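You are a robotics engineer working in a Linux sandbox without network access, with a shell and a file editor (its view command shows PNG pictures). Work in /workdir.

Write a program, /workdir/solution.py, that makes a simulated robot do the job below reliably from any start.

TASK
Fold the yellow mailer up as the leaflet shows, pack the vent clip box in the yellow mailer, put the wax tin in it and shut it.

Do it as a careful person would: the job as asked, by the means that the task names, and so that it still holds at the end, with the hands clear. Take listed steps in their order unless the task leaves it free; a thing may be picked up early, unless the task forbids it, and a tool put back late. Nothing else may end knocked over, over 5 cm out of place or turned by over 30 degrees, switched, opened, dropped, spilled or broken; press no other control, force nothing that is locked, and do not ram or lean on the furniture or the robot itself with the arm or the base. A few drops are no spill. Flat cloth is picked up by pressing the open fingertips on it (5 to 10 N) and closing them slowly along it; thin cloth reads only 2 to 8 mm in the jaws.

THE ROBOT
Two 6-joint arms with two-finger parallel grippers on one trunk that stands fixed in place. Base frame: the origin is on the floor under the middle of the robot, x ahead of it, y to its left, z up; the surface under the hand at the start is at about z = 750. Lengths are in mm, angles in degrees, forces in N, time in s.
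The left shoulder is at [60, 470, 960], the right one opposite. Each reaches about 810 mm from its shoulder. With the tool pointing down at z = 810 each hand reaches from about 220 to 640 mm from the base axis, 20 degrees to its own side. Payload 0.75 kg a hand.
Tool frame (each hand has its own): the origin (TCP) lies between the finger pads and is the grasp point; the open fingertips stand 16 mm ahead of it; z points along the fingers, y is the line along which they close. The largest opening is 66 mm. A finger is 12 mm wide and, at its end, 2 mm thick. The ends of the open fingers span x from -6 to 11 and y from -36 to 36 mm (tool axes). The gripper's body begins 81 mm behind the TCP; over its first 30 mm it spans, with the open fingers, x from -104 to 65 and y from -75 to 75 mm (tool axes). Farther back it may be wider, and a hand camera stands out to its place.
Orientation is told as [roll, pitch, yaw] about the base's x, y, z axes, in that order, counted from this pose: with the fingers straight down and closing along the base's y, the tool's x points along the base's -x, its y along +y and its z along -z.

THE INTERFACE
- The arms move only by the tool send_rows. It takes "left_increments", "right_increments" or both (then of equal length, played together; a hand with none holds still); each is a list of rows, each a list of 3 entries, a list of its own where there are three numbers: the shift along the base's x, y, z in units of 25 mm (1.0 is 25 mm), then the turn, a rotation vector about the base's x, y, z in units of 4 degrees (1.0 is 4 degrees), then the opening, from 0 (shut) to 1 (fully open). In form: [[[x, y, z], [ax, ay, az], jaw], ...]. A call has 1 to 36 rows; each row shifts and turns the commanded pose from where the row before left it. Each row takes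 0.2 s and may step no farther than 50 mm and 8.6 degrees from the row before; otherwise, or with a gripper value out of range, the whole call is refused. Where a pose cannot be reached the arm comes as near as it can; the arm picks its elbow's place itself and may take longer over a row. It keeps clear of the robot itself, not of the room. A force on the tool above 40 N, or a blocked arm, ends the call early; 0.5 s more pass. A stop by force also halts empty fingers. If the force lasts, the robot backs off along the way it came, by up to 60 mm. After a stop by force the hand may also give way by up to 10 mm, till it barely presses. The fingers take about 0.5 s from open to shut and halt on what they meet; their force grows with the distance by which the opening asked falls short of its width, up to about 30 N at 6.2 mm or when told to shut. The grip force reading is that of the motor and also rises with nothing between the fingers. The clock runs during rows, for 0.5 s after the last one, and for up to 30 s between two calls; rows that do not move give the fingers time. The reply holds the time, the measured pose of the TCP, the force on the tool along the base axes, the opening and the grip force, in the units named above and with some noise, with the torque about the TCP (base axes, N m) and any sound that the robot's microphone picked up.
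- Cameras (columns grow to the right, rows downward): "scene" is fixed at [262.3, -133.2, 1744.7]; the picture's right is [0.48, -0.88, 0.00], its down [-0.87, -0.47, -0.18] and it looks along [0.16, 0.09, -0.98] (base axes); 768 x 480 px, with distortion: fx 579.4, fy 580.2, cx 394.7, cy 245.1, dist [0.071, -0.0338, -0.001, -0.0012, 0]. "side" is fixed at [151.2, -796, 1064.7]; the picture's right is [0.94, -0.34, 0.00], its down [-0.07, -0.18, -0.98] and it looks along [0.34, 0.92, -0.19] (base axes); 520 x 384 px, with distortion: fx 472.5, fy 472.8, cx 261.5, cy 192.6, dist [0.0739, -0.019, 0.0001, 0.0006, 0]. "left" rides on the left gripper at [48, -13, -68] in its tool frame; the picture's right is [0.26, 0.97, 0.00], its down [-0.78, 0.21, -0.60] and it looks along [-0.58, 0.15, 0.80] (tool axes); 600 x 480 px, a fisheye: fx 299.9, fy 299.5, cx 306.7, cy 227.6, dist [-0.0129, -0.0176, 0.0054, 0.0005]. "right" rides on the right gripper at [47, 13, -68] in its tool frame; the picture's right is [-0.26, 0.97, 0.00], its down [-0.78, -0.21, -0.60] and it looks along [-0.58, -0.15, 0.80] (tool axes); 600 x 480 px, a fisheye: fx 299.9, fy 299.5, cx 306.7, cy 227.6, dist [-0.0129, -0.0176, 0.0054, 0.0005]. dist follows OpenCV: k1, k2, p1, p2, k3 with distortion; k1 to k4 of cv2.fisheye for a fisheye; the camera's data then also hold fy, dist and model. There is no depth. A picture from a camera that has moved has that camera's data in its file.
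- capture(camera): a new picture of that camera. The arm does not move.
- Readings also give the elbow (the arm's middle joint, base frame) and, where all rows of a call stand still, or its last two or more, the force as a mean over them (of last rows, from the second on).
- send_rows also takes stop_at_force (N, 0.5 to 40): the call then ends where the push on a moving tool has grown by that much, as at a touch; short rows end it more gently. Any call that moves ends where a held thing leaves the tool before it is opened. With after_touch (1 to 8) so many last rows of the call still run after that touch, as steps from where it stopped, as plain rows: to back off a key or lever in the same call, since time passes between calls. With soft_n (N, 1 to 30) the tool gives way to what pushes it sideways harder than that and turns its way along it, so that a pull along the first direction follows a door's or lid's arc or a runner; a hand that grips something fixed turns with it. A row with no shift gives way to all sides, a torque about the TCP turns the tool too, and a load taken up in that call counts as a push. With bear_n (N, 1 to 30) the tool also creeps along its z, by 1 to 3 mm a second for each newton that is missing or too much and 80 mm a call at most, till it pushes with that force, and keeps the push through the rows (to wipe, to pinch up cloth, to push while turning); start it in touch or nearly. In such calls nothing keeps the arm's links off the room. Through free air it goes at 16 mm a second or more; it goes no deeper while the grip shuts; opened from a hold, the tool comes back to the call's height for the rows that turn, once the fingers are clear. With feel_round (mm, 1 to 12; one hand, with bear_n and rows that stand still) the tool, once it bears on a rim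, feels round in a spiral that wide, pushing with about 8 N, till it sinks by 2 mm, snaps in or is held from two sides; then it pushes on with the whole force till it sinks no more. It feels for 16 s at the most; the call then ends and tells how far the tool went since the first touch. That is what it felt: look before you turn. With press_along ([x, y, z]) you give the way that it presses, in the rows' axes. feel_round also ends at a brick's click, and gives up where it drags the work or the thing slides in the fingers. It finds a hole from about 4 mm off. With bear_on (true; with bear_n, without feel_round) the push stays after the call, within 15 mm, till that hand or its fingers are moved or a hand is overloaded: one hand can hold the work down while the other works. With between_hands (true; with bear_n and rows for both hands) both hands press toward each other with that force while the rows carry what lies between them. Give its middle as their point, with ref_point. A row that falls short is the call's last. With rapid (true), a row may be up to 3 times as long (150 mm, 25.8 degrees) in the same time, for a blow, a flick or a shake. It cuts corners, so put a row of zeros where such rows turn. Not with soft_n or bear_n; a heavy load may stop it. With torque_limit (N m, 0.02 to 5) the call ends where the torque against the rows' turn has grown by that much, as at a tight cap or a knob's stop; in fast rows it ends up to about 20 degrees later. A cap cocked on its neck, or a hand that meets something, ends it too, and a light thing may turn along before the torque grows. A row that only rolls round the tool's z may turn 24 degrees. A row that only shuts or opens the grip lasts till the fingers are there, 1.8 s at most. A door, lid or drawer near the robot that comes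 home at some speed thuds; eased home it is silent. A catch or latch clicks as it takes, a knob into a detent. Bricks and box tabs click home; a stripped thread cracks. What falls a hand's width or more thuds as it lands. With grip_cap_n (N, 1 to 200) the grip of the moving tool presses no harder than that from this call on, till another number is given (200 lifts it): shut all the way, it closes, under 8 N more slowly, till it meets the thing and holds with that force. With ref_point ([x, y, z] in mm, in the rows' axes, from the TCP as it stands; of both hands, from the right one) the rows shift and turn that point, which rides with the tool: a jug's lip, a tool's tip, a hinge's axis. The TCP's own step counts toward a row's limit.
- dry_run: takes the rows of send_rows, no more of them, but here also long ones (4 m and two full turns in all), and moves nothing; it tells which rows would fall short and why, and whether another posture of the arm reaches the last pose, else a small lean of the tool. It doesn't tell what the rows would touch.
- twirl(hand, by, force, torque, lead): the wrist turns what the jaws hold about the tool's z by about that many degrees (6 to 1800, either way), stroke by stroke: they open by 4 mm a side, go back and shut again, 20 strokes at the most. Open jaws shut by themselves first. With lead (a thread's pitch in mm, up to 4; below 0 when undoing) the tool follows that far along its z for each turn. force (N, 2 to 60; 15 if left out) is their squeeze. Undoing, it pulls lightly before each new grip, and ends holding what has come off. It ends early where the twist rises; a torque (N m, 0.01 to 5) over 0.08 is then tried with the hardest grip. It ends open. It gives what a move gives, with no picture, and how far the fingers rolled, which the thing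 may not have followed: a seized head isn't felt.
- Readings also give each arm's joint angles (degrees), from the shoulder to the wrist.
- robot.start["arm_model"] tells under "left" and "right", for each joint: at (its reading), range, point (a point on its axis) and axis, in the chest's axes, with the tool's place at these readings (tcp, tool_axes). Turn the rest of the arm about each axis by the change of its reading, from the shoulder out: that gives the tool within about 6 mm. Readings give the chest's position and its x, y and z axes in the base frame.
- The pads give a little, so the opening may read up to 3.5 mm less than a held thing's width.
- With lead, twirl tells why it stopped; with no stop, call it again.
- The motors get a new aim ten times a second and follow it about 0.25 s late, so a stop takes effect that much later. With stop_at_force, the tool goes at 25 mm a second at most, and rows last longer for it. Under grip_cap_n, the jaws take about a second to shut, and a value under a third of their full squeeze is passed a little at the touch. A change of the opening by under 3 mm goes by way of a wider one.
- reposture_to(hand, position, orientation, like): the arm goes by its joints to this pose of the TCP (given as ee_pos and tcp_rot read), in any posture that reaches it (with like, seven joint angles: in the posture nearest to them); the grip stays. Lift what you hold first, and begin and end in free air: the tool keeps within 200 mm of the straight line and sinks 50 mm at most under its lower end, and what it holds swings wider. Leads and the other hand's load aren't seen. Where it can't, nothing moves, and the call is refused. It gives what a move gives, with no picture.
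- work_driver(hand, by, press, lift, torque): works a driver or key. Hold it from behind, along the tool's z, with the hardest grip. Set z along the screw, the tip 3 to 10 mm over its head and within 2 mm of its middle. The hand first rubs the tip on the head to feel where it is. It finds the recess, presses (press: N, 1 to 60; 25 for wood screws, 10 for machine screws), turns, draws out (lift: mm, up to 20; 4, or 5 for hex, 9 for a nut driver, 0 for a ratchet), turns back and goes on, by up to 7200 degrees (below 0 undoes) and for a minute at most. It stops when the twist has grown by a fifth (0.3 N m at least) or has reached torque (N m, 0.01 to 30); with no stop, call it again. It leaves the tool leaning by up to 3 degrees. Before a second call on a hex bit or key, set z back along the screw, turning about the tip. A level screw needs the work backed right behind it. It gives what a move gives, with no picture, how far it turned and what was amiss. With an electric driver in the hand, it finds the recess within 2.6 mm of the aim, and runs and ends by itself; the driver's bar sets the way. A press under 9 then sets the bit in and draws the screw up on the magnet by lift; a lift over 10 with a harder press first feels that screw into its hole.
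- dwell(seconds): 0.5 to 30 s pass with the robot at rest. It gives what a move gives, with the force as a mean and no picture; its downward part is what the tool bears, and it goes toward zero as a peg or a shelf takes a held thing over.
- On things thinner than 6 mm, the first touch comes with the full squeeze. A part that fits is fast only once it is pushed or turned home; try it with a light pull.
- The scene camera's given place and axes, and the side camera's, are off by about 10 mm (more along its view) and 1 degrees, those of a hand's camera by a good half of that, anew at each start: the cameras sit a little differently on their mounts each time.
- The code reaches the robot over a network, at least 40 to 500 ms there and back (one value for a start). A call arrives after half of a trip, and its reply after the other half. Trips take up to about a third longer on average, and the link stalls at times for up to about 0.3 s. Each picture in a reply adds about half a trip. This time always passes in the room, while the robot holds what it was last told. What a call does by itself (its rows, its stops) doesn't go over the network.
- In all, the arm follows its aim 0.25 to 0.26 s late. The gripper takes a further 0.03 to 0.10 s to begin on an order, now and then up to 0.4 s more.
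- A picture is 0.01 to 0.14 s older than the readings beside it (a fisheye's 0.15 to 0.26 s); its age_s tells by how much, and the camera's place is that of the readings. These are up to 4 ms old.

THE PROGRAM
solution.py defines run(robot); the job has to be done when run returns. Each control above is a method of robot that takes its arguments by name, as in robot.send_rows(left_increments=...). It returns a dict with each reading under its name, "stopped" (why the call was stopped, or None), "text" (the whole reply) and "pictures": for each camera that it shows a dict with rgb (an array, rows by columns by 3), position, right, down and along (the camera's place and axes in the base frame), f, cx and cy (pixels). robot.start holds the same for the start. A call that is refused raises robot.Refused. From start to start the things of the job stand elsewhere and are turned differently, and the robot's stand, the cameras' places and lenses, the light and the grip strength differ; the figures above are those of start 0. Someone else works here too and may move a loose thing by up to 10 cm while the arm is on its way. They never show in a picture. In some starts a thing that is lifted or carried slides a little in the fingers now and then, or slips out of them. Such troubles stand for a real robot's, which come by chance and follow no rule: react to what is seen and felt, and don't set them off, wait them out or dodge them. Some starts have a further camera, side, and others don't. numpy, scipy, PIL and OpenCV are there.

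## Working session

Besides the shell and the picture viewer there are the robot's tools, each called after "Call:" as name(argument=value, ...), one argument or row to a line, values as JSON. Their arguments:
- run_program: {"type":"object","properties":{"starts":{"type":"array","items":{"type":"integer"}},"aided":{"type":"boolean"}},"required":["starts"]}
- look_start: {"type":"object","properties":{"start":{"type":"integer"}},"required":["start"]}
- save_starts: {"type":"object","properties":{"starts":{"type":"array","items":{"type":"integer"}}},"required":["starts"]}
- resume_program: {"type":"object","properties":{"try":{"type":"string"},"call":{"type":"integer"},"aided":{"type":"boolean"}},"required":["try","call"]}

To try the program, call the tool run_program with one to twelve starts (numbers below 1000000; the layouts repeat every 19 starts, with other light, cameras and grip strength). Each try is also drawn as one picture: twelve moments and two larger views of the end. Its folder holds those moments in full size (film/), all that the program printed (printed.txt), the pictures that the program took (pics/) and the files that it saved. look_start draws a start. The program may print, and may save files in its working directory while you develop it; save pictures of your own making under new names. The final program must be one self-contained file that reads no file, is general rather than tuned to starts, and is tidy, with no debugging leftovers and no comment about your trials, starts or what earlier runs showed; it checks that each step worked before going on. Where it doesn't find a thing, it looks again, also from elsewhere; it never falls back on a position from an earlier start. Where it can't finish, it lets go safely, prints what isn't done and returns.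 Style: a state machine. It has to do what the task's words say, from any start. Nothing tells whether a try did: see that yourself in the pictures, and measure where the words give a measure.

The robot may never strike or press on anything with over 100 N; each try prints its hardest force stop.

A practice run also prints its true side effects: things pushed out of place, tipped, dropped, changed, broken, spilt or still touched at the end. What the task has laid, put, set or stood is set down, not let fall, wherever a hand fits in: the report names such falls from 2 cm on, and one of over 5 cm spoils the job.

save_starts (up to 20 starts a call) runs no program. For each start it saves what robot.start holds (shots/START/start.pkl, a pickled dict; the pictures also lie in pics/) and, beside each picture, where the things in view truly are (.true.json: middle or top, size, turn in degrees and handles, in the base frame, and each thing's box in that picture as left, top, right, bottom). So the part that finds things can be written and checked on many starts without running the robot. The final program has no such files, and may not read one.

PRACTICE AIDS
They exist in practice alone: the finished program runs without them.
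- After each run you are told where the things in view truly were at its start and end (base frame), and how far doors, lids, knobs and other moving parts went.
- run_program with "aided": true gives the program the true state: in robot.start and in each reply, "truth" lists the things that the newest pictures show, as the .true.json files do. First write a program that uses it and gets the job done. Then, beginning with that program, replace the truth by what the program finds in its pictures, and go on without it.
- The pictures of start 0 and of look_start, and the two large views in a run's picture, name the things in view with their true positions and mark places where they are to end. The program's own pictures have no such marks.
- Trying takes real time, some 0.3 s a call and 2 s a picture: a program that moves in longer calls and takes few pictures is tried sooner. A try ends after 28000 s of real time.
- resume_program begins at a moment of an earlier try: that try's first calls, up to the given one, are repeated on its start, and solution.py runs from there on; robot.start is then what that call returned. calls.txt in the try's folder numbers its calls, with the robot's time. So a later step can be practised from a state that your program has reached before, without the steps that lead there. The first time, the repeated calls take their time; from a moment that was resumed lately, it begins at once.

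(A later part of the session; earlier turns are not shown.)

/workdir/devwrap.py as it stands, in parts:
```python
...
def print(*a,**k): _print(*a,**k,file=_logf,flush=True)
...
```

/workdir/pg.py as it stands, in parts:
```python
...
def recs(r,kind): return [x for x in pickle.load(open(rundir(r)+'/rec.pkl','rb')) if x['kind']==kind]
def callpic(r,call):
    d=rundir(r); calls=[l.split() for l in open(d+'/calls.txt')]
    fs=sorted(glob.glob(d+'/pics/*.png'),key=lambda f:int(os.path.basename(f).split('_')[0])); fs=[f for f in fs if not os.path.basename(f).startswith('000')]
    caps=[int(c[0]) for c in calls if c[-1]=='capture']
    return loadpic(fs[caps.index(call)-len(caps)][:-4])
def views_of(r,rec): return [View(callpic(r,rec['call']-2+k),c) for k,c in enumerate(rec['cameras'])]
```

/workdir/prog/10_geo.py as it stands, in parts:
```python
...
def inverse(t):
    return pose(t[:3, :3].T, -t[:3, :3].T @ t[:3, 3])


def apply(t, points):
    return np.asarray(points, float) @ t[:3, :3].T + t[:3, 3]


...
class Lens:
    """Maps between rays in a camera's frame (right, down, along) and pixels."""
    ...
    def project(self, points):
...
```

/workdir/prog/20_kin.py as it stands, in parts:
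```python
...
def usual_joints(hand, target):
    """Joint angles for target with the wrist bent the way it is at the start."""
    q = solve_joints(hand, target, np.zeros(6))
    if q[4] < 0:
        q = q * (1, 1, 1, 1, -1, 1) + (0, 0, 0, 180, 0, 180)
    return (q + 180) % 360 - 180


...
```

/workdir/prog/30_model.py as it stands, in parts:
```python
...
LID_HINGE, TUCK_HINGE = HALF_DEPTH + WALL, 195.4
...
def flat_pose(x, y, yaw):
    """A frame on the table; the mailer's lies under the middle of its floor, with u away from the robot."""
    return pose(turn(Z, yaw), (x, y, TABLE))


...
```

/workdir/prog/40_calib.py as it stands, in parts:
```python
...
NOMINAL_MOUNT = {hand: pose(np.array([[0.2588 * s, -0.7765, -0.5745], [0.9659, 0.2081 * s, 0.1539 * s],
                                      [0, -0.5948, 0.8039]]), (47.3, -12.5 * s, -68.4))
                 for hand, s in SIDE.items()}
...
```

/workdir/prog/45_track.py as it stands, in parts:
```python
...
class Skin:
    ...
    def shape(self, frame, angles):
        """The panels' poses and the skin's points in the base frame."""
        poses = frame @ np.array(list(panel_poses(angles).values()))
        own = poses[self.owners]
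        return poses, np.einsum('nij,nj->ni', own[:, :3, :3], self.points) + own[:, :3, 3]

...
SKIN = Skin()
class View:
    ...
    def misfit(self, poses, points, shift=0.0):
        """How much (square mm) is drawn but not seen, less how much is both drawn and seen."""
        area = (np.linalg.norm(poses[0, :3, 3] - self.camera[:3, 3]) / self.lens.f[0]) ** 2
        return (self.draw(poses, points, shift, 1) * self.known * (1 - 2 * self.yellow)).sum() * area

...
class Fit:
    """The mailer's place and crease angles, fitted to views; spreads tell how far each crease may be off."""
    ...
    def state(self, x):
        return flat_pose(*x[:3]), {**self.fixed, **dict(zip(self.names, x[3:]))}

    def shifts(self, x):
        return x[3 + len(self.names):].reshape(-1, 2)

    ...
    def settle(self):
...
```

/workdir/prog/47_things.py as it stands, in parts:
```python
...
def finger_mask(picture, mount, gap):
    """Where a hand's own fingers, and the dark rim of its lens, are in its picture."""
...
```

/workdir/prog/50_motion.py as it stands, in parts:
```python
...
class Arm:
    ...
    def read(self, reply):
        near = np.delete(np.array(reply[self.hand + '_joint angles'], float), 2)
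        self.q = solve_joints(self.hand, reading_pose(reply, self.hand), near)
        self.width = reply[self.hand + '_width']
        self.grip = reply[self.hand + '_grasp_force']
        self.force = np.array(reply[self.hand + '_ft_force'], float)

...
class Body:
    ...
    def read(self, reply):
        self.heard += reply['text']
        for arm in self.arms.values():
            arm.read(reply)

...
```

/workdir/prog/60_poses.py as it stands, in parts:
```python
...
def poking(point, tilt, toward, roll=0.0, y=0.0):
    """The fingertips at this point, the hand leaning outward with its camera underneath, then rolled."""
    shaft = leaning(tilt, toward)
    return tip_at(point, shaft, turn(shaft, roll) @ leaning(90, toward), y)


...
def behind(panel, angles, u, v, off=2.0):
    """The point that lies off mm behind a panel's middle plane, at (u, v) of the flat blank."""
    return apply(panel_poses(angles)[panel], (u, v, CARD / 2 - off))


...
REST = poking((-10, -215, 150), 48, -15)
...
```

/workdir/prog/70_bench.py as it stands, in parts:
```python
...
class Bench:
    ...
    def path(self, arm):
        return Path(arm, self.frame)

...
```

```bash
cd /workdir; for r in $(ls -d runs/05[89]*); do echo $r; cut -c1-200 $r/log.txt; done
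```

```text
runs/058_start5
== 28 shut_lid call 439 t917
   press 12.0 14.4
   hold      [8 104 57] F[3 1 14] w54.7 @445 M[-1 0 -4] TILT[4 -2 0] F 92 B 67 LFE 54 LBE 8 LO 2 LT -0 LI 1 LW -2 RT -0 RI 0 RW -1
While shutting the lid: the fingers missed the side.
== 29 shut_lid call 445 t924
end t924
runs/059_start6
== 25 shut_lid call 364 t788
   press 10.9 21.3
   hold      [-2 96 62] F[-2 2 21] w55.7 @371 M[34 2 -3] LID 25 TUCK 29 LW -2 RW 97
   sq 7 79   [25 -29 147] F[6 5 -2] w39.6 @377 M[34 2 -3] LID 33 TUCK 39 LW -6 RW 97
   sq 24 108 [6 -29 122] F[7 7 3] w38.5 @380 M[34 2 -3] LID 47 TUCK 48 LW -33 RW 97
   sq 58 108 [-22 -28 85] F[5 9 -2] w37.7 @383 M[34 2 -3] LID 69 TUCK 47 LW -56 RW 97
   sq 66 105 [-27 -27 74] F[-0 0 6] w39.1 @386 M[34 2 -3] LID 75 TUCK 45 LW -58 RW 97
   sq open   [-33 -27 74] F[-2 -4 2] w54.1 @388 M[34 1 -3] LID 75 TUCK 36 LW -58 RW 97
   home      [-42 -30 53] F[1 0 16] w62.5 @390 M[34 2 -3] F 80 TUCK -23 LW -63 RW 97
   squared   [-33 -30 52] F[-7 -11 15] w34.9 @392 M[30 0 -5] F 80 B? 91 LID 92 TUCK -32 LW -63 RW 97
   look399 0.67/168 [26 -15 6] LID 91 TUCK 87 LW 95(-36) RW 101(97)
== 26 shut_lid call 399 t843
end t843
```

```bash
cd /workdir; for s in 10 12; do echo "## $s"; grep -m1 "off" runs/057_start$s/log.txt; awk '/^== .* lift_back/{f=1} f' runs/057_start$s/log.txt | head -7 | cut -c1-260; done; echo; awk '/^== .* left_side/{f=1} /^== .* right_side/{exit} f' runs/057_start13/log.txt | grep -v "left the tool" | cut -c1-190 | head -60
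```

```text
## 10
   off [-2.3 -1.5] edge 252 blank [380 55 -20]
== 6 lift_back call 79 t126
   press 8.7 32.4
   ! 83 right hand out of reach, approached as far as the arm can: row 3 (row 3: the arm would meet the robot's body; short by 5.0 mm and 3.0 degrees)
While creasing the back wall: a move ended early (the hand did not get there).
== 7 lift_back call 83 t138
While creasing the back wall: a move ended early (the hand did not get there).
== 8 lift_back call 86 t149
## 12
   off [-7.5  3.8] edge 246 blank [370 75 6]
== 8 lift_back call 113 t231
   press 5.899999999999999 28.1
   ! 120 right hand out of reach, approached as far as the arm can: row 1 (row 1: the arm would meet the robot's body; short by 4.0 mm and 1.0 degrees)
While creasing the back wall: a move ended early (the hand did not get there).
== 9 lift_back call 120 t248
While creasing the back wall: a move ended early (the hand did not get there).
== 10 lift_back call 123 t260

== 13 left_side call 149 t361
   look154 0.84/367 [2 9 -3] F 75 B 73
   lifted    [-13 235 7] F[-5 2 5] w0.0 @161 TILT[23 -0 12] F 64
   look168 0.88/336 [5 -7 -2] F 75 B 73
   clamped   [-1 -64 50] F[4 4 5] w13.3 @172
   look175 0.86/206 [5 -8 -2] F 82 B 90 RFE 106(101) RBE 102
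   clamped   [3 -65 51] F[3 3 5] w15.3 @177 B 84 RFE 99
   look180 0.89/220 [5 -7 -2] F 85 B 85 RFE 104(99)
   90 72     [-5 52 29] F[-3 6 3] w40.2 @183 F 85 B 84 LO 0 LT 1 RFE 98
   in        [-2 82 28] F[4 -8 -5] w12.0 @185 F 85 B 84 LO 0 LT 1 RFE 98
   stroked   [-0 85 13] F[-2 7 7] w6.1 @187 F 85 B 84 LO 0 LT 1 RFE 98
   rolled    [-0 92 13] F[-4 11 5] w2.3 @189 F 85 B 84 LFE 88 LBE 83 LO 0 LT 1 RFE 98
   stroked   [-0 87 12] F[-2 4 6] w6.8 @192 F 85 B 84 LBE 84 LO 0 LT 1 RFE 98
   rolled    [-1 92 12] F[-3 10 5] w2.2 @194 F 84 B 84 LFE 87 LBE 79 LO 0 LT 1 RFE 98
   stroked   [-3 89 9] F[-2 4 4] w6.3 @197 M[-3 -0 1] F 85 B 84 LFE 92 LBE 73 LO 0 LT 1 LI 1 RFE 99
   rolled    [-4 91 11] F[-3 8 2] w1.9 @199 M[-4 -0 2] F 85 B 84 LFE 89 LBE 73 LO 0 LT 1 RFE 100
   no click
   look207 0.83/362 [0 -8 -1] F 81 B 73 LO 3 LT -12(1) LI 13(1) RFE 89 RBE 84
== 14 left_side call 207 t474
   lifted    [-13 235 9] F[-4 2 4] w0.0 @213 TILT[19 0 18] F 64 LT 1 LI 1
   look220 0.84/304 [4 -24 -1] F 82 B 72
   clamped   [1 -65 51] F[4 3 6] w14.1 @224 F 82
   look227 0.84/189 [5 -25 -1] F 81 B 87 RFE 108(102) RBE 101
   90 72     [-5 52 27] F[-4 8 3] w40.8 @230 M[2 -9 -0] F 83 B 89 LO 0 LT 18 RBE 111
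   in        [-4 81 27] F[4 -8 -5] w12.3 @232 M[2 -9 -0] F 83 B 89 LO 0 LT 18 RBE 111
   stroked   [-1 83 15] F[-4 8 10] w6.6 @234 M[1 -9 -0] F 83 B 89 LFE 88 LO 0 LT 18 LI 4 RBE 111
   rolled    [-1 87 14] F[-2 8 7] w2.3 @236 M[1 -8 -0] F 83 B 89 LFE 83 LO 0 LT 18 LI 4 RBE 111
   stroked   [-2 86 11] F[-4 5 5] w6.8 @239 M[-1 -8 1] F 83 B 89 LFE 85 LO 1 LT 18 LI 4 RBE 111
   rolled    [-5 85 11] F[-3 7 2] w2.1 @241 M[-3 -7 2] F 83 B 89 LFE 86 LO 1 LT 18 LI 4 RBE 110
   stroked   [-5 86 9] F[-4 7 3] w5.8 @244 M[-3 -7 2] F 83 B 89 LFE 86 LO 1 LT 18 LI 4 RBE 109
   rolled    [-7 85 11] F[-2 7 2] w1.8 @246 M[-4 -6 2] F 83 B 89 LFE 88 LO 1 LT 18 LI 4 RBE 109
   no click
   look254 0.86/364 [2 -32 1] F 75 B 80 LO 3 LT 4(18) LI 15(4) RFE 90 RBE 87
== 15 left_side call 254 t574
   lifted    [-11 235 8] F[-5 2 4] w0.0 @260 TILT[25 -0 10] F 65 LT 18 LI 4
   look267 0.84/306 [4 -32 -0] F 75 B 78 LO 8(4) LT 8(20)
   clamped   [-2 -64 50] F[4 4 3] w14.1 @271 LO 3 LT 20
   look274 0.82/207 [3 -33 -0] F 87 B 86 LO 8(3) LT 10(20) RFE 106 RBE 103
   ! 275 stopped in row 36 (left hand): the force on the tool passed its limit at 40 N (the readings are from after the stop); the commanded pose is now the measured one
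While folding the left side: a move ended early (stopped in row 36 (left hand): the force on the tool passed its limit at 40 N (the readings are from after the stop); the commanded pose is n
== 16 left_side call 275 t624
   look283 0.82/304 [9 -47 1] F 79 B 75 LFE 95 LBE 90 LO 38(47) LT 18(27) LI 37(6) RFE 90 RBE 85
   clamped   [-1 -63 51] F[3 3 6] w14.1 @287 LI 6
   look290 0.88/199 [9 -48 1] F 84 B 89 LI 31(6) RFE 104 RBE 100
   clamped   [2 -65 51] F[5 3 4] w14.2 @292 LI 6
   look295 0.83/180 [9 -47 1] F 86 B 86 LI 28(6)
   90 72     [-1 55 30] F[-4 6 4] w40.4 @299 M[1 -2 -0] F 86 B 85 LO 90 LT 97 LI 42
   in        [-1 85 27] F[5 -10 -6] w14.0 @301 M[-0 -2 0] TILT[3 2 -0] F 87 B 86 LFE 89 LO 89 LT 74 LI 98 RBE 103
   ! 302 heard: click
   stroked   [0 87 17] F[-5 5 13] w9.5 @303 M[-1 -3 0] F 86 B 85 LFE 89 LO 90 LT 81 LI 100
   rolled    [-0 88 16] F[-4 10 11] w8.9 @305 M[-1 -3 0] F 86 B 85 LFE 90 LO 90 LT 85 LI 95
   look311 0.86/298 [6 -52 1] F 82 B 81 RFE 91 RBE 85
== 17 left_side call 311 t699
```

```bash
cd /workdir; grep -h -A1 -m1 "lifted" runs/05[237]_start*/log.txt | grep -v "^--" | cut -c1-110 | paste - - | tr -s ' '; cat > m4.py <<'E'
import sys
exec(open('pg.py').read())
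r=sys.argv[1]; ims=[]
for a in sys.argv[2:]:
    c,*box=a.split(':'); im=callpic(r,int(c))['rgb']
    if box: x,y,w=map(int,box); im=im[y:y+int(w*.8),x:x+w]
    ims.append(cv2.resize(im,(int(im.shape[1]*380/im.shape[0]),380),interpolation=cv2.INTER_CUBIC))
rows=[np.hstack(ims[i:i+3]) for i in range(0,len(ims),3)]; W=max(x.shape[1] for x in rows)
cv2.imwrite('pics/m1.png',np.vstack([np.pad(x,((0,0),(0,W-x.shape[1]),(0,0))) for x in rows])[...,::-1])
E
python3 m4.py 057_start13 161 167 168
```

```text
 lifted [-11 233 10] F[-3 1 4] w0.0 @197 M[-1 -2 -0] TILT[23 -0 11] F 65	 look204 0.83/333 [7 -12 1] F 76 B 73
 lifted [-13 234 8] F[-4 1 5] w0.1 @210 M[-0 -4 -0] TILT[21 -1 12] F 64	 look217 0.83/354 [10 -14 1] F 77 B 73
 lifted [-12 235 8] F[-4 3 5] w0.1 @169 M[-2 -2 -0] TILT[22 -1 13] F 65	 look176 0.84/401 [14 -13 4] F 79 B 73
 lifted [-13 235 10] F[-5 2 3] w0.0 @195 TILT[22 -0 12] F 64	 look202 0.89/331 [7 -8 -0] F 76 B 72
 lifted [-13 234 9] F[-6 1 5] w0.2 @168 M[-3 -1 -0] TILT[24 0 12] F 64 LFE 91	 look175 0.89/290 [6 -9 -1] F 76 B 71
 lifted [-12 234 8] F[-5 1 4] w0.1 @226 M[0 -2 -1] TILT[23 -0 13] F 63	 look233 0.86/353 [5 -12 0] F 77 B 72
 lifted [-11 235 9] F[-2 1 5] w0.0 @236 M[-1 -3 -0] TILT[22 -0 12] F 63	 look243 0.86/339 [9 -3 -0] F 76 B 72
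 lifted [-13 234 8] F[-4 1 5] w0.0 @208 M[-3 1 -0] TILT[23 -0 13] F 64	 look215 0.83/302 [6 -10 -0] F 78 B 71
 lifted [-13 235 7] F[-5 2 5] w0.0 @161 TILT[23 -0 12] F 64	 look168 0.88/336 [5 -7 -2] F 75 B 73
 lifted [-11 234 9] F[-4 2 5] w0.2 @186 M[-3 -0 -0] TILT[21 -0 14] F 64	 look193 0.87/335 [4 -14 2] F 78 B 71
 lifted [-12 235 8] F[-4 2 4] w0.1 @234 TILT[23 -0 13] F 63	 look241 0.87/344 [4 -12 -0] F 78 B 72
 lifted [-14 233 10] F[-3 2 4] w0.0 @227 M[-2 -6 -0] TILT[20 -0 14] F 63 LFE 88	 look234 0.86/349 [2 -4 -1] F 77 B 70
 lifted [-12 235 8] F[-4 3 5] w0.1 @198 M[-4 -3 0] TILT[21 -0 14] F 64	 look205 0.86/355 [22 -3 5] F 78 B 71
 lifted [-12 235 8] F[-4 2 5] w0.1 @163 M[0 -2 -0] TILT[24 -0 12] F 64 LFE 90 LBE 85	 look170 0.87/309 [6 -11 0] F 77 B 72 LFE 97(90)
```

View /workdir/pics/m1.png

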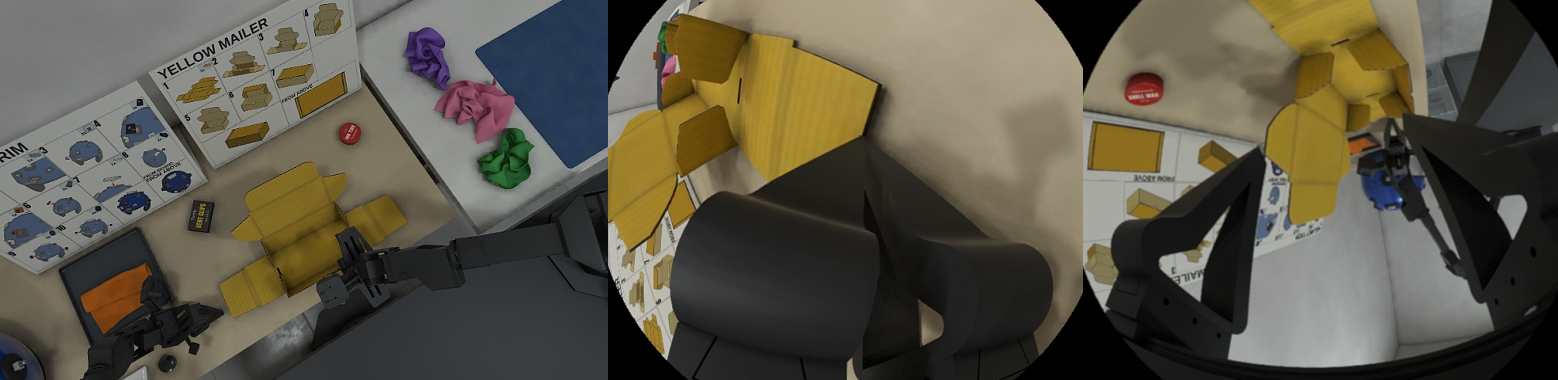

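```bash
cd /workdir; awk '/^== .* stand_back/{f=1} /^== .* left_side/{exit} f' runs/057_start6/log.txt | cut -c1-150; grep -h "front ear\|back ear" runs/057_start{3,4,5,7,13}/log.txt | cut -c1-120 | tr -s ' '; echo;  awk '/^== .* right_side/{f=1} f' runs/057_start7/log.txt | grep -v "left the" | head -12 | cut -c1-150
```

```text
== 9 stand_back call 127 t271
   back bent [10 -58 37] F[10 4 3] w0.0 @131 B 138
   look137 0.83/258 [-4 6 -1] F 84 B 81
== 10 right_ears call 137 t304
   front ear [-32 -62 19] F[-4 -4 5] w0.0 @140 M[20 -0 7] F 97 RFE 13
   look146 0.87/329 [16 7 5] e[1 2 0] F 85 B 81 RFE 13
== 11 right_ears call 146 t327
   front ear [-28 -63 18] F[6 3 -4] w0.0 @149 F 78 RFE 148
   look155 0.85/287 [16 7 5] F 78 B 81 RFE 89
== 12 right_ears call 155 t350
   back ear  [29 -67 22] F[-7 -6 4] w0.0 @158 B 71 RBE 143
   look164 0.87/315 [16 7 5] F 78 B 72 RBE 89
== 13 left_ears call 164 t374
   press 1.3999999999999986 24.3
   front ear [-30 64 21] F[-3 5 4] w0.0 @172 M[2 0 -0] LFE 151
   look178 0.87/266 [18 8 5] F 76 B 72 LFE 93
== 14 left_ears call 178 t407
   back ear  [32 67 23] F[-6 6 5] w0.0 @181 LBE 144
   look187 0.88/274 [19 9 4] F 76 B 71 LBE 88
 front ear [-28 -64 18] F[-0 -1 1] w0.1 @137 F 78 RFE 144
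 back ear [27 -66 21] F[-7 -6 4] w0.1 @146 B 72 RBE 142
 front ear [-30 65 21] F[-2 5 5] w0.1 @160 LFE 149 RBE 84
 back ear [32 67 24] F[-6 5 5] w0.2 @169 TILT[2 1 0] LBE 145
 front ear [-29 -64 19] F[-3 -5 4] w0.0 @185 F 77 RFE 145
 back ear [29 -66 22] F[-6 -6 3] w0.0 @194 B 71 RBE 141
 front ear [-30 65 20] F[-2 2 4] w0.0 @208 LFE 148
 back ear [32 67 24] F[-6 6 5] w0.0 @217 TILT[2 1 0] LBE 145
 front ear [-26 -64 18] F[-4 -5 5] w0.0 @178 M[3 -0 1] F 76 RFE 150
 back ear [28 -68 23] F[-6 -7 4] w0.0 @187 B 72 RBE 140
 front ear [-29 63 21] F[0 2 3] w0.0 @201 LFE 148 RFE 88
 back ear [32 67 24] F[-6 5 2] w0.2 @210 LFE 88 LBE 143
 front ear [-29 -63 19] F[-2 -5 4] w0.1 @114 M[1 -3 1] F 77 RFE 149
 back ear [29 -68 21] F[-6 -6 6] w0.0 @123 B 70 RBE 144
 front ear [-29 65 21] F[-1 2 3] w0.1 @137 M[3 1 0] LFE 152
 back ear [32 68 24] F[-5 6 4] w0.0 @146 LFE 90 LBE 143
 front ear [-28 -63 20] F[-4 -5 3] w0.1 @111 F 77 RFE 147
 back ear [28 -68 22] F[-5 -6 3] w0.3 @120 B 71 RBE 141
 front ear [-30 64 22] F[1 1 4] w0.2 @134 M[4 4 -0] LFE 158 RBE 84
 back ear [31 65 24] F[-7 5 5] w0.0 @143 TILT[4 2 0] LBE 148

== 16 right_side call 249 t482
   lifted    [-15 -234 7] F[-5 -2 5] w0.0 @259 TILT[25 -11 -0]
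   90 72     [-1 -56 30] F[-3 -7 3] w40.1 @264 M[3 0 1] F 83 B? 81 RO 90 RT 86 RI 54
   in        [-1 -88 25] F[4 9 -8] w12.6 @266 M[2 -1 0] F? 82 B? 81 RO 90 RT 71 RI 104
   ! 267 heard: click
   stroked   [1 -90 16] F[-5 -6 14] w9.2 @268 F? 83 B? 81 RO 90 RT 81 RI 100
   rolled    [2 -90 16] F[-3 -7 7] w9.0 @270 M[2 -1 1] F 83 B? 81 RO 90 RT 83 RI 98
   look276 0.73/239 [1 -35 2] RO 97(90)
== 17 right_side call 276 t548
   90 72     [-0 -59 26] F[-3 -6 3] w40.1 @284 M[1 -3 0] F 83 B? 82 RO 90 RT 81 RI 98
   in        [2 -91 26] F[4 9 -5] w12.0 @286 M[1 -3 0] F? 83 B? 82 RO 90 RT 80 RI 99
   stroked   [4 -92 16] F[-3 -6 14] w9.5 @288 M[1 -3 0] F? 83 B? 81 RO 90 RT 82 RI 98
```

```bash
cd /workdir; nproc; cat > m5.py <<'E'
import sys
exec(open('pg.py').read())
from multiprocessing import Pool
def one(a):
    r,rec=a; vs=views_of(r,rec); F,T,fresh=rec['truth']; wide=[n for n,s in rec['slack'].items() if s>20]
    if not wide: return
    n=wide[0]; st=rec['state']
    if st=='shut_lid': H=[{'lid':90,'tuck':88},{'lid':57,'tuck':80}]; true=int(T.get('lid',90)<80)
    elif 'ears' in st and 'ear' in n: H=[{n:87},{n:3}]; true=int(T.get(n,0)<45)
    elif 'wing' in st and 'wing' in n: H=[{n:93},{n:3}]; true=int(T.get(n,0)<45)
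    elif 'side' in st and 'outer' in ' '.join(wide): h=st.split('_')[0]; H=[{h+' outer':90,h+' top':82,h+' inner':98},{h+' outer':44,h+' top':44,h+' inner':60},{h+' outer':0,h+' top':0,h+' inner':0}]; true=0 if T.get(h+' outer',0)>80 else 1 if T.get(h+' outer',0)>15 else 2
    else: return
    o=[]
    for h in H:
        f=Fit(vs,rec['frame'],{**rec['angles'],**h},{**rec['slack'],**dict.fromkeys(h,8)}).settle(); sh=SKIN.shape(*f.state(f.x))
        o.append((f.count,f.count/f.share-f.count,sum(v.misfit(*sh,s) for v,s in zip(vs,f.shifts(f.x))),[round(f.state(f.x)[1][k]) for k in h]))
    t=o[true]; return st,'%s %d true%d %s | '%(r[2:3]+r[9:],rec['call'],true,t[3])+' | '.join('dc %d dm %d area %d %s'%(t[0]-x[0],x[1]-t[1],x[2]-t[2],x[3]) for x in o if x is not t)
jobs=[(os.path.basename(d),rec) for d in sorted(glob.glob('runs/057*')) for rec in recs(os.path.basename(d),'look') if rec['truth']]
with Pool(6) as p: R=[x for x in p.map(one,jobs) if x]
for k in('ears','side','wing','lid'):
    print(k)
    for st,l in R:
        if k in st: print('  ',l)
E
time python3 m5.py | cut -c1-130
```

```text
2
ears
   713 117 true0 [89] | dc 0 dm 4 area 665 [12]
   713 126 true0 [88] | dc 26 dm 13 area 2646 [5]
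   713 140 true0 [96] | dc 32 dm -2 area 393 [6]
   713 149 true0 [92] | dc 38 dm 29 area 3824 [-1]
   73 143 true0 [87] | dc 21 dm 3 area 418 [8]
   73 152 true0 [87] | dc 17 dm 21 area 2384 [6]
   73 166 true0 [90] | dc 20 dm 10 area 37 [9]
   73 175 true0 [87] | dc 30 dm 14 area 2142 [12]
   74 191 true0 [87] | dc 24 dm 13 area 916 [6]
   74 200 true0 [88] | dc 31 dm 21 area 3162 [5]
   74 214 true0 [90] | dc 25 dm 3 area 166 [5]
   74 223 true0 [88] | dc 32 dm 28 area 4218 [-11]
   75 184 true0 [90] | dc 27 dm 19 area 635 [12]
   75 193 true0 [87] | dc 33 dm 20 area 2800 [5]
   75 207 true0 [90] | dc 28 dm 11 area 112 [6]
   75 216 true0 [89] | dc 20 dm 19 area 3828 [1]
   76 146 true1 [12] | dc 38 dm 12 area 101 [83]
   76 155 true0 [88] | dc 19 dm 15 area 531 [0]
   76 164 true0 [88] | dc 44 dm 18 area 3204 [4]
   76 178 true0 [92] | dc 11 dm -4 area -11 [8]
   76 187 true0 [88] | dc 32 dm 23 area 2910 [3]
   77 120 true0 [88] | dc 17 dm 8 area 911 [4]
   77 129 true0 [87] | dc 28 dm 3 area 3017 [6]
   77 143 true0 [96] | dc 13 dm -10 area -63 [8]
   77 152 true0 [91] | dc 19 dm 15 area 2842 [4]
side
   713 207 true2 [2, -1, 0] | dc 86 dm 27 area 22093 [98, 83, 99] | dc 74 dm 55 area 18476 [38, 48, 64]
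   713 254 true2 [4, 9, 8] | dc 105 dm 24 area 22947 [87, 81, 99] | dc 94 dm 63 area 19136 [36, 53, 69]
   713 283 true1 [35, 38, 55] | dc 38 dm -5 area 6285 [91, 82, 98] | dc 20 dm 56 area 21125 [1, 0, 0]
   713 311 true0 [89, 82, 98] | dc 29 dm 65 area 5361 [41, 54, 68] | dc 33 dm 110 area 26556 [6, 3, 3]
   713 336 true0 [89, 82, 98] | dc 19 dm 49 area 7052 [44, 44, 60] | dc 9 dm 63 area 15070 [8, 4, 4]
   73 215 true0 [87, 80, 98] | dc 13 dm 52 area 3553 [44, 53, 67] | dc 0 dm 66 area 23760 [7, 3, 3]
   73 241 true0 [90, 82, 98] | dc 13 dm 38 area 4195 [44, 53, 68] | dc 26 dm 73 area 15138 [8, 4, 4]
   74 262 true1 [51, 45, 61] | dc 45 dm 49 area 3969 [97, 82, 98] | dc 44 dm 116 area 18518 [6, 3, 3]
   74 285 true0 [88, 85, 101] | dc 35 dm 90 area 5526 [45, 43, 59] | dc 39 dm 104 area 24664 [8, 4, 3]
   74 307 true1 [50, 45, 63] | dc 41 dm 16 area 4869 [99, 82, 98] | dc 40 dm 73 area 11841 [11, 5, 5]
   74 328 true0 [90, 83, 98] | dc 29 dm 48 area 5757 [44, 44, 60] | dc 25 dm 65 area 17380 [7, 4, 3]
   75 253 true1 [50, 45, 63] | dc 57 dm 74 area 3182 [79, 82, 99] | dc 38 dm 112 area 17411 [13, 6, 5]
   75 277 true0 [89, 82, 98] | dc 17 dm 52 area 5681 [49, 44, 60] | dc 51 dm 122 area 25227 [8, 4, 3]
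   75 300 true1 [51, 48, 63] | dc 76 dm 43 area 2827 [87, 81, 98] | dc 51 dm 99 area 13678 [7, 3, 3]
   75 323 true0 [89, 80, 98] | dc 28 dm 30 area 5158 [45, 47, 63] | dc 25 dm 69 area 19186 [7, 3, 3]
   76 227 true0 [90, 81, 98] | dc -16 dm 35 area 4263 [43, 53, 68] | dc 8 dm 100 area 22314 [9, 1, 1]
   76 252 true0 [92, 82, 98] | dc 24 dm 52 area 5056 [43, 54, 68] | dc -6 dm 69 area 23676 [7, 4, 3]
   77 209 true2 [2, -1, -1] | dc 88 dm 42 area 19309 [95, 82, 98] | dc 96 dm 68 area 17415 [40, 44, 60]
   77 249 true0 [90, 78, 98] | dc 9 dm 42 area 3640 [43, 53, 68] | dc 7 dm 89 area 21744 [7, 4, 3]
   77 276 true0 [94, 82, 98] | dc 30 dm 26 area 3767 [45, 46, 62] | dc 24 dm 13 area 11914 [8, 4, 4]
   77 309 true0 [95, 82, 98] | dc 1 dm -12 area 3247 [45, 46, 62] | dc -2 dm 3 area 11279 [8, 4, 4]
   77 342 true0 [93, 82, 98] | dc 37 dm 30 area 3793 [46, 47, 63] | dc 39 dm 37 area 11836 [8, 4, 4]
   77 375 true0 [91, 83, 98] | dc 24 dm 30 area 3912 [43, 54, 69] | dc 21 dm 37 area 11301 [8, 4, 3]
   77 408 true0 [95, 82, 98] | dc 22 dm -2 area 3611 [42, 54, 69] | dc 9 dm 5 area 9816 [8, 4, 3]
wing
   713 424 true0 [94] | dc 5 dm 15 area 3803 [3]
   713 448 true0 [97] | dc 0 dm 20 area 1253 [8]
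   73 329 true0 [94] | dc 24 dm 26 area 4169 [4]
   73 353 true0 [99] | dc 22 dm 11 area 4747 [5]
   74 408 true0 [94] | dc 2 dm 14 area 2041 [15]
   74 429 true0 [94] | dc 15 dm 12 area 2535 [8]
   75 407 true0 [89] | dc 4 dm 26 area 2019 [18]
   75 428 true0 [94] | dc 25 dm 32 area 3753 [4]
   76 329 true0 [96] | dc 27 dm 17 area 3398 [3]
   76 352 true0 [94] | dc -1 dm 30 area 1746 [11]
lid
   713 480 true0 [89, 88] | dc -32 dm -11 area -77 [86, 91]
   73 378 true1 [57, 81] | dc -33 dm -24 area -2707 [89, 86]
   73 397 true1 [66, 90] | dc 2 dm 12 area 589 [88, 86]
   74 463 true0 [94, 88] | dc 0 dm -3 area 85 [82, 91]
   75 459 true1 [58, 85] | dc 32 dm 41 area 2067 [88, 82]
   75 478 true1 [57, 66] | dc 29 dm 53 area 6513 [93, 88]
   75 498 true1 [58, 73] | dc 23 dm 43 area 5672 [93, 88]
   75 517 true1 [57, 70] | dc 42 dm 67 area 6137 [97, 88]
   75 536 true1 [57, 68] | dc 40 dm 57 area 6451 [92, 88]
   76 383 true1 [58, 88] | dc 53 dm 44 area 2603 [84, 79]
   76 402 true1 [55, 56] | dc 5 dm -2 area 524 [58, 59]
   76 421 true1 [53, 60] | dc 27 dm 102 area 7526 [90, 86]
   76 442 true1 [54, 52] | dc 41 dm 102 area 8000 [87, 89]
   76 464 true1 [55, 52] | dc 55 dm 82 area 7843 [87, 88]
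real	0m56.371s
user	1m44.177s
sys	0m4.234s
```

```bash
cd /workdir; grep -n "def finger_mask" -A12 prog/4*.py | head -20; cat > m6.py <<'E'
exec(open('pg.py').read())
pic=callpic('057_start3',397); L=Lens(pic); M=NOMINAL_MOUNT['right']; mask=finger_mask(pic,M,66)>0
print(mask.shape,mask.mean())
def vis(P,pts):
    px=L.project(apply(inverse(P@M),pts)); ok=(px[:,0]>5)&(px[:,0]<595)&(px[:,1]>5)&(px[:,1]<475)&(np.linalg.norm(px-L.c,axis=1)<305); q=px.round().astype(int).clip(0,(599,479))
    return (ok&~mask[q[:,1],q[:,0]]).mean()
box=np.array([(u,v,z) for u in(-50,48) for v in(-95,0,95) for z in(0,30,60)],float)
for name,P in (('rest',REST),('a',poking((-10,-215,150),48,0)),('b',poking((-25,-215,150),48,0)),('c',poking((-25,-215,130),56,0)),('d',poking((-20,-200,175),48,0)),('e',poking((-20,-215,110),60,5))):
    o=name
    for du,dv in((0,0),(-30,0),(20,0),(-15,-50),(-15,50)):
        edge=np.array([behind('lid',{'back':90,'lid':l},TUCK_HINGE,v) for l in(55,65,75) for v in np.linspace(-80,80,9)])
        o+='  %.2f/%.2f'%(vis(P,edge+(du,dv,0)),vis(P,box+(du,dv,0)))
    print(o,(P@M)[:3,3].round(),usual_joints('right',flat_pose(350,0,0)@P).round())
E
python3 m6.py
```

```text
prog/47_things.py:53:def finger_mask(picture, mount, gap):
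prog/47_things.py-54-    """Where a hand's own fingers, and the dark rim of its lens, are in its picture."""
prog/47_things.py-55-    lens = Lens(picture)
prog/47_things.py-56-    rows, columns = np.indices(picture['rgb'].shape[:2])
prog/47_things.py-57-    mask = (np.hypot(columns - lens.c[0], rows - lens.c[1]) > 300).astype(np.float32)
prog/47_things.py-58-    for side in (1, -1):
prog/47_things.py-59-        for back in range(0, 72, 6):
prog/47_things.py-60-            corners = np.r_[finger_section(gap, side, back), finger_section(gap, side, back + 6)]
prog/47_things.py-61-            cv2.fillConvexPoly(mask, cv2.convexHull(lens.project(apply(inverse(mount), corners)).astype(np.int32)), 1.0)
prog/47_things.py-62-    return cv2.dilate(mask, disc(4))
prog/47_things.py-63-
prog/47_things.py-64-
prog/47_things.py-65-class Table:
(480, 600) 0.36097569444444444
rest  0.37/0.94  0.30/1.00  1.00/0.94  0.44/0.94  0.07/0.94 [ -46. -301.  174.] [  23.   -2.  137.   77.   37. -114.]
a  1.00/1.00  1.00/1.00  1.00/1.00  1.00/0.94  1.00/1.00 [ -22. -307.  174.] [  19.    4.  130.   66.   50. -118.]
b  1.00/1.00  1.00/1.00  1.00/1.00  1.00/1.00  1.00/1.00 [ -38. -307.  174.] [  20.    2.  133.   67.   49. -118.]
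c  1.00/1.00  1.00/1.00  1.00/1.00  1.00/0.94  1.00/1.00 [ -38. -309.  141.] [  16.    8.  136.   81.   54. -136.]
d  1.00/1.00  1.00/1.00  1.00/1.00  1.00/0.89  1.00/1.00 [ -32. -292.  199.] [  23.   -0.  129.   64.   50. -110.]
e  1.00/1.00  1.00/1.00  1.00/1.00  1.00/1.00  1.00/1.00 [ -24. -311.  114.] [  14.   17.  133.   81.   60. -145.]
```

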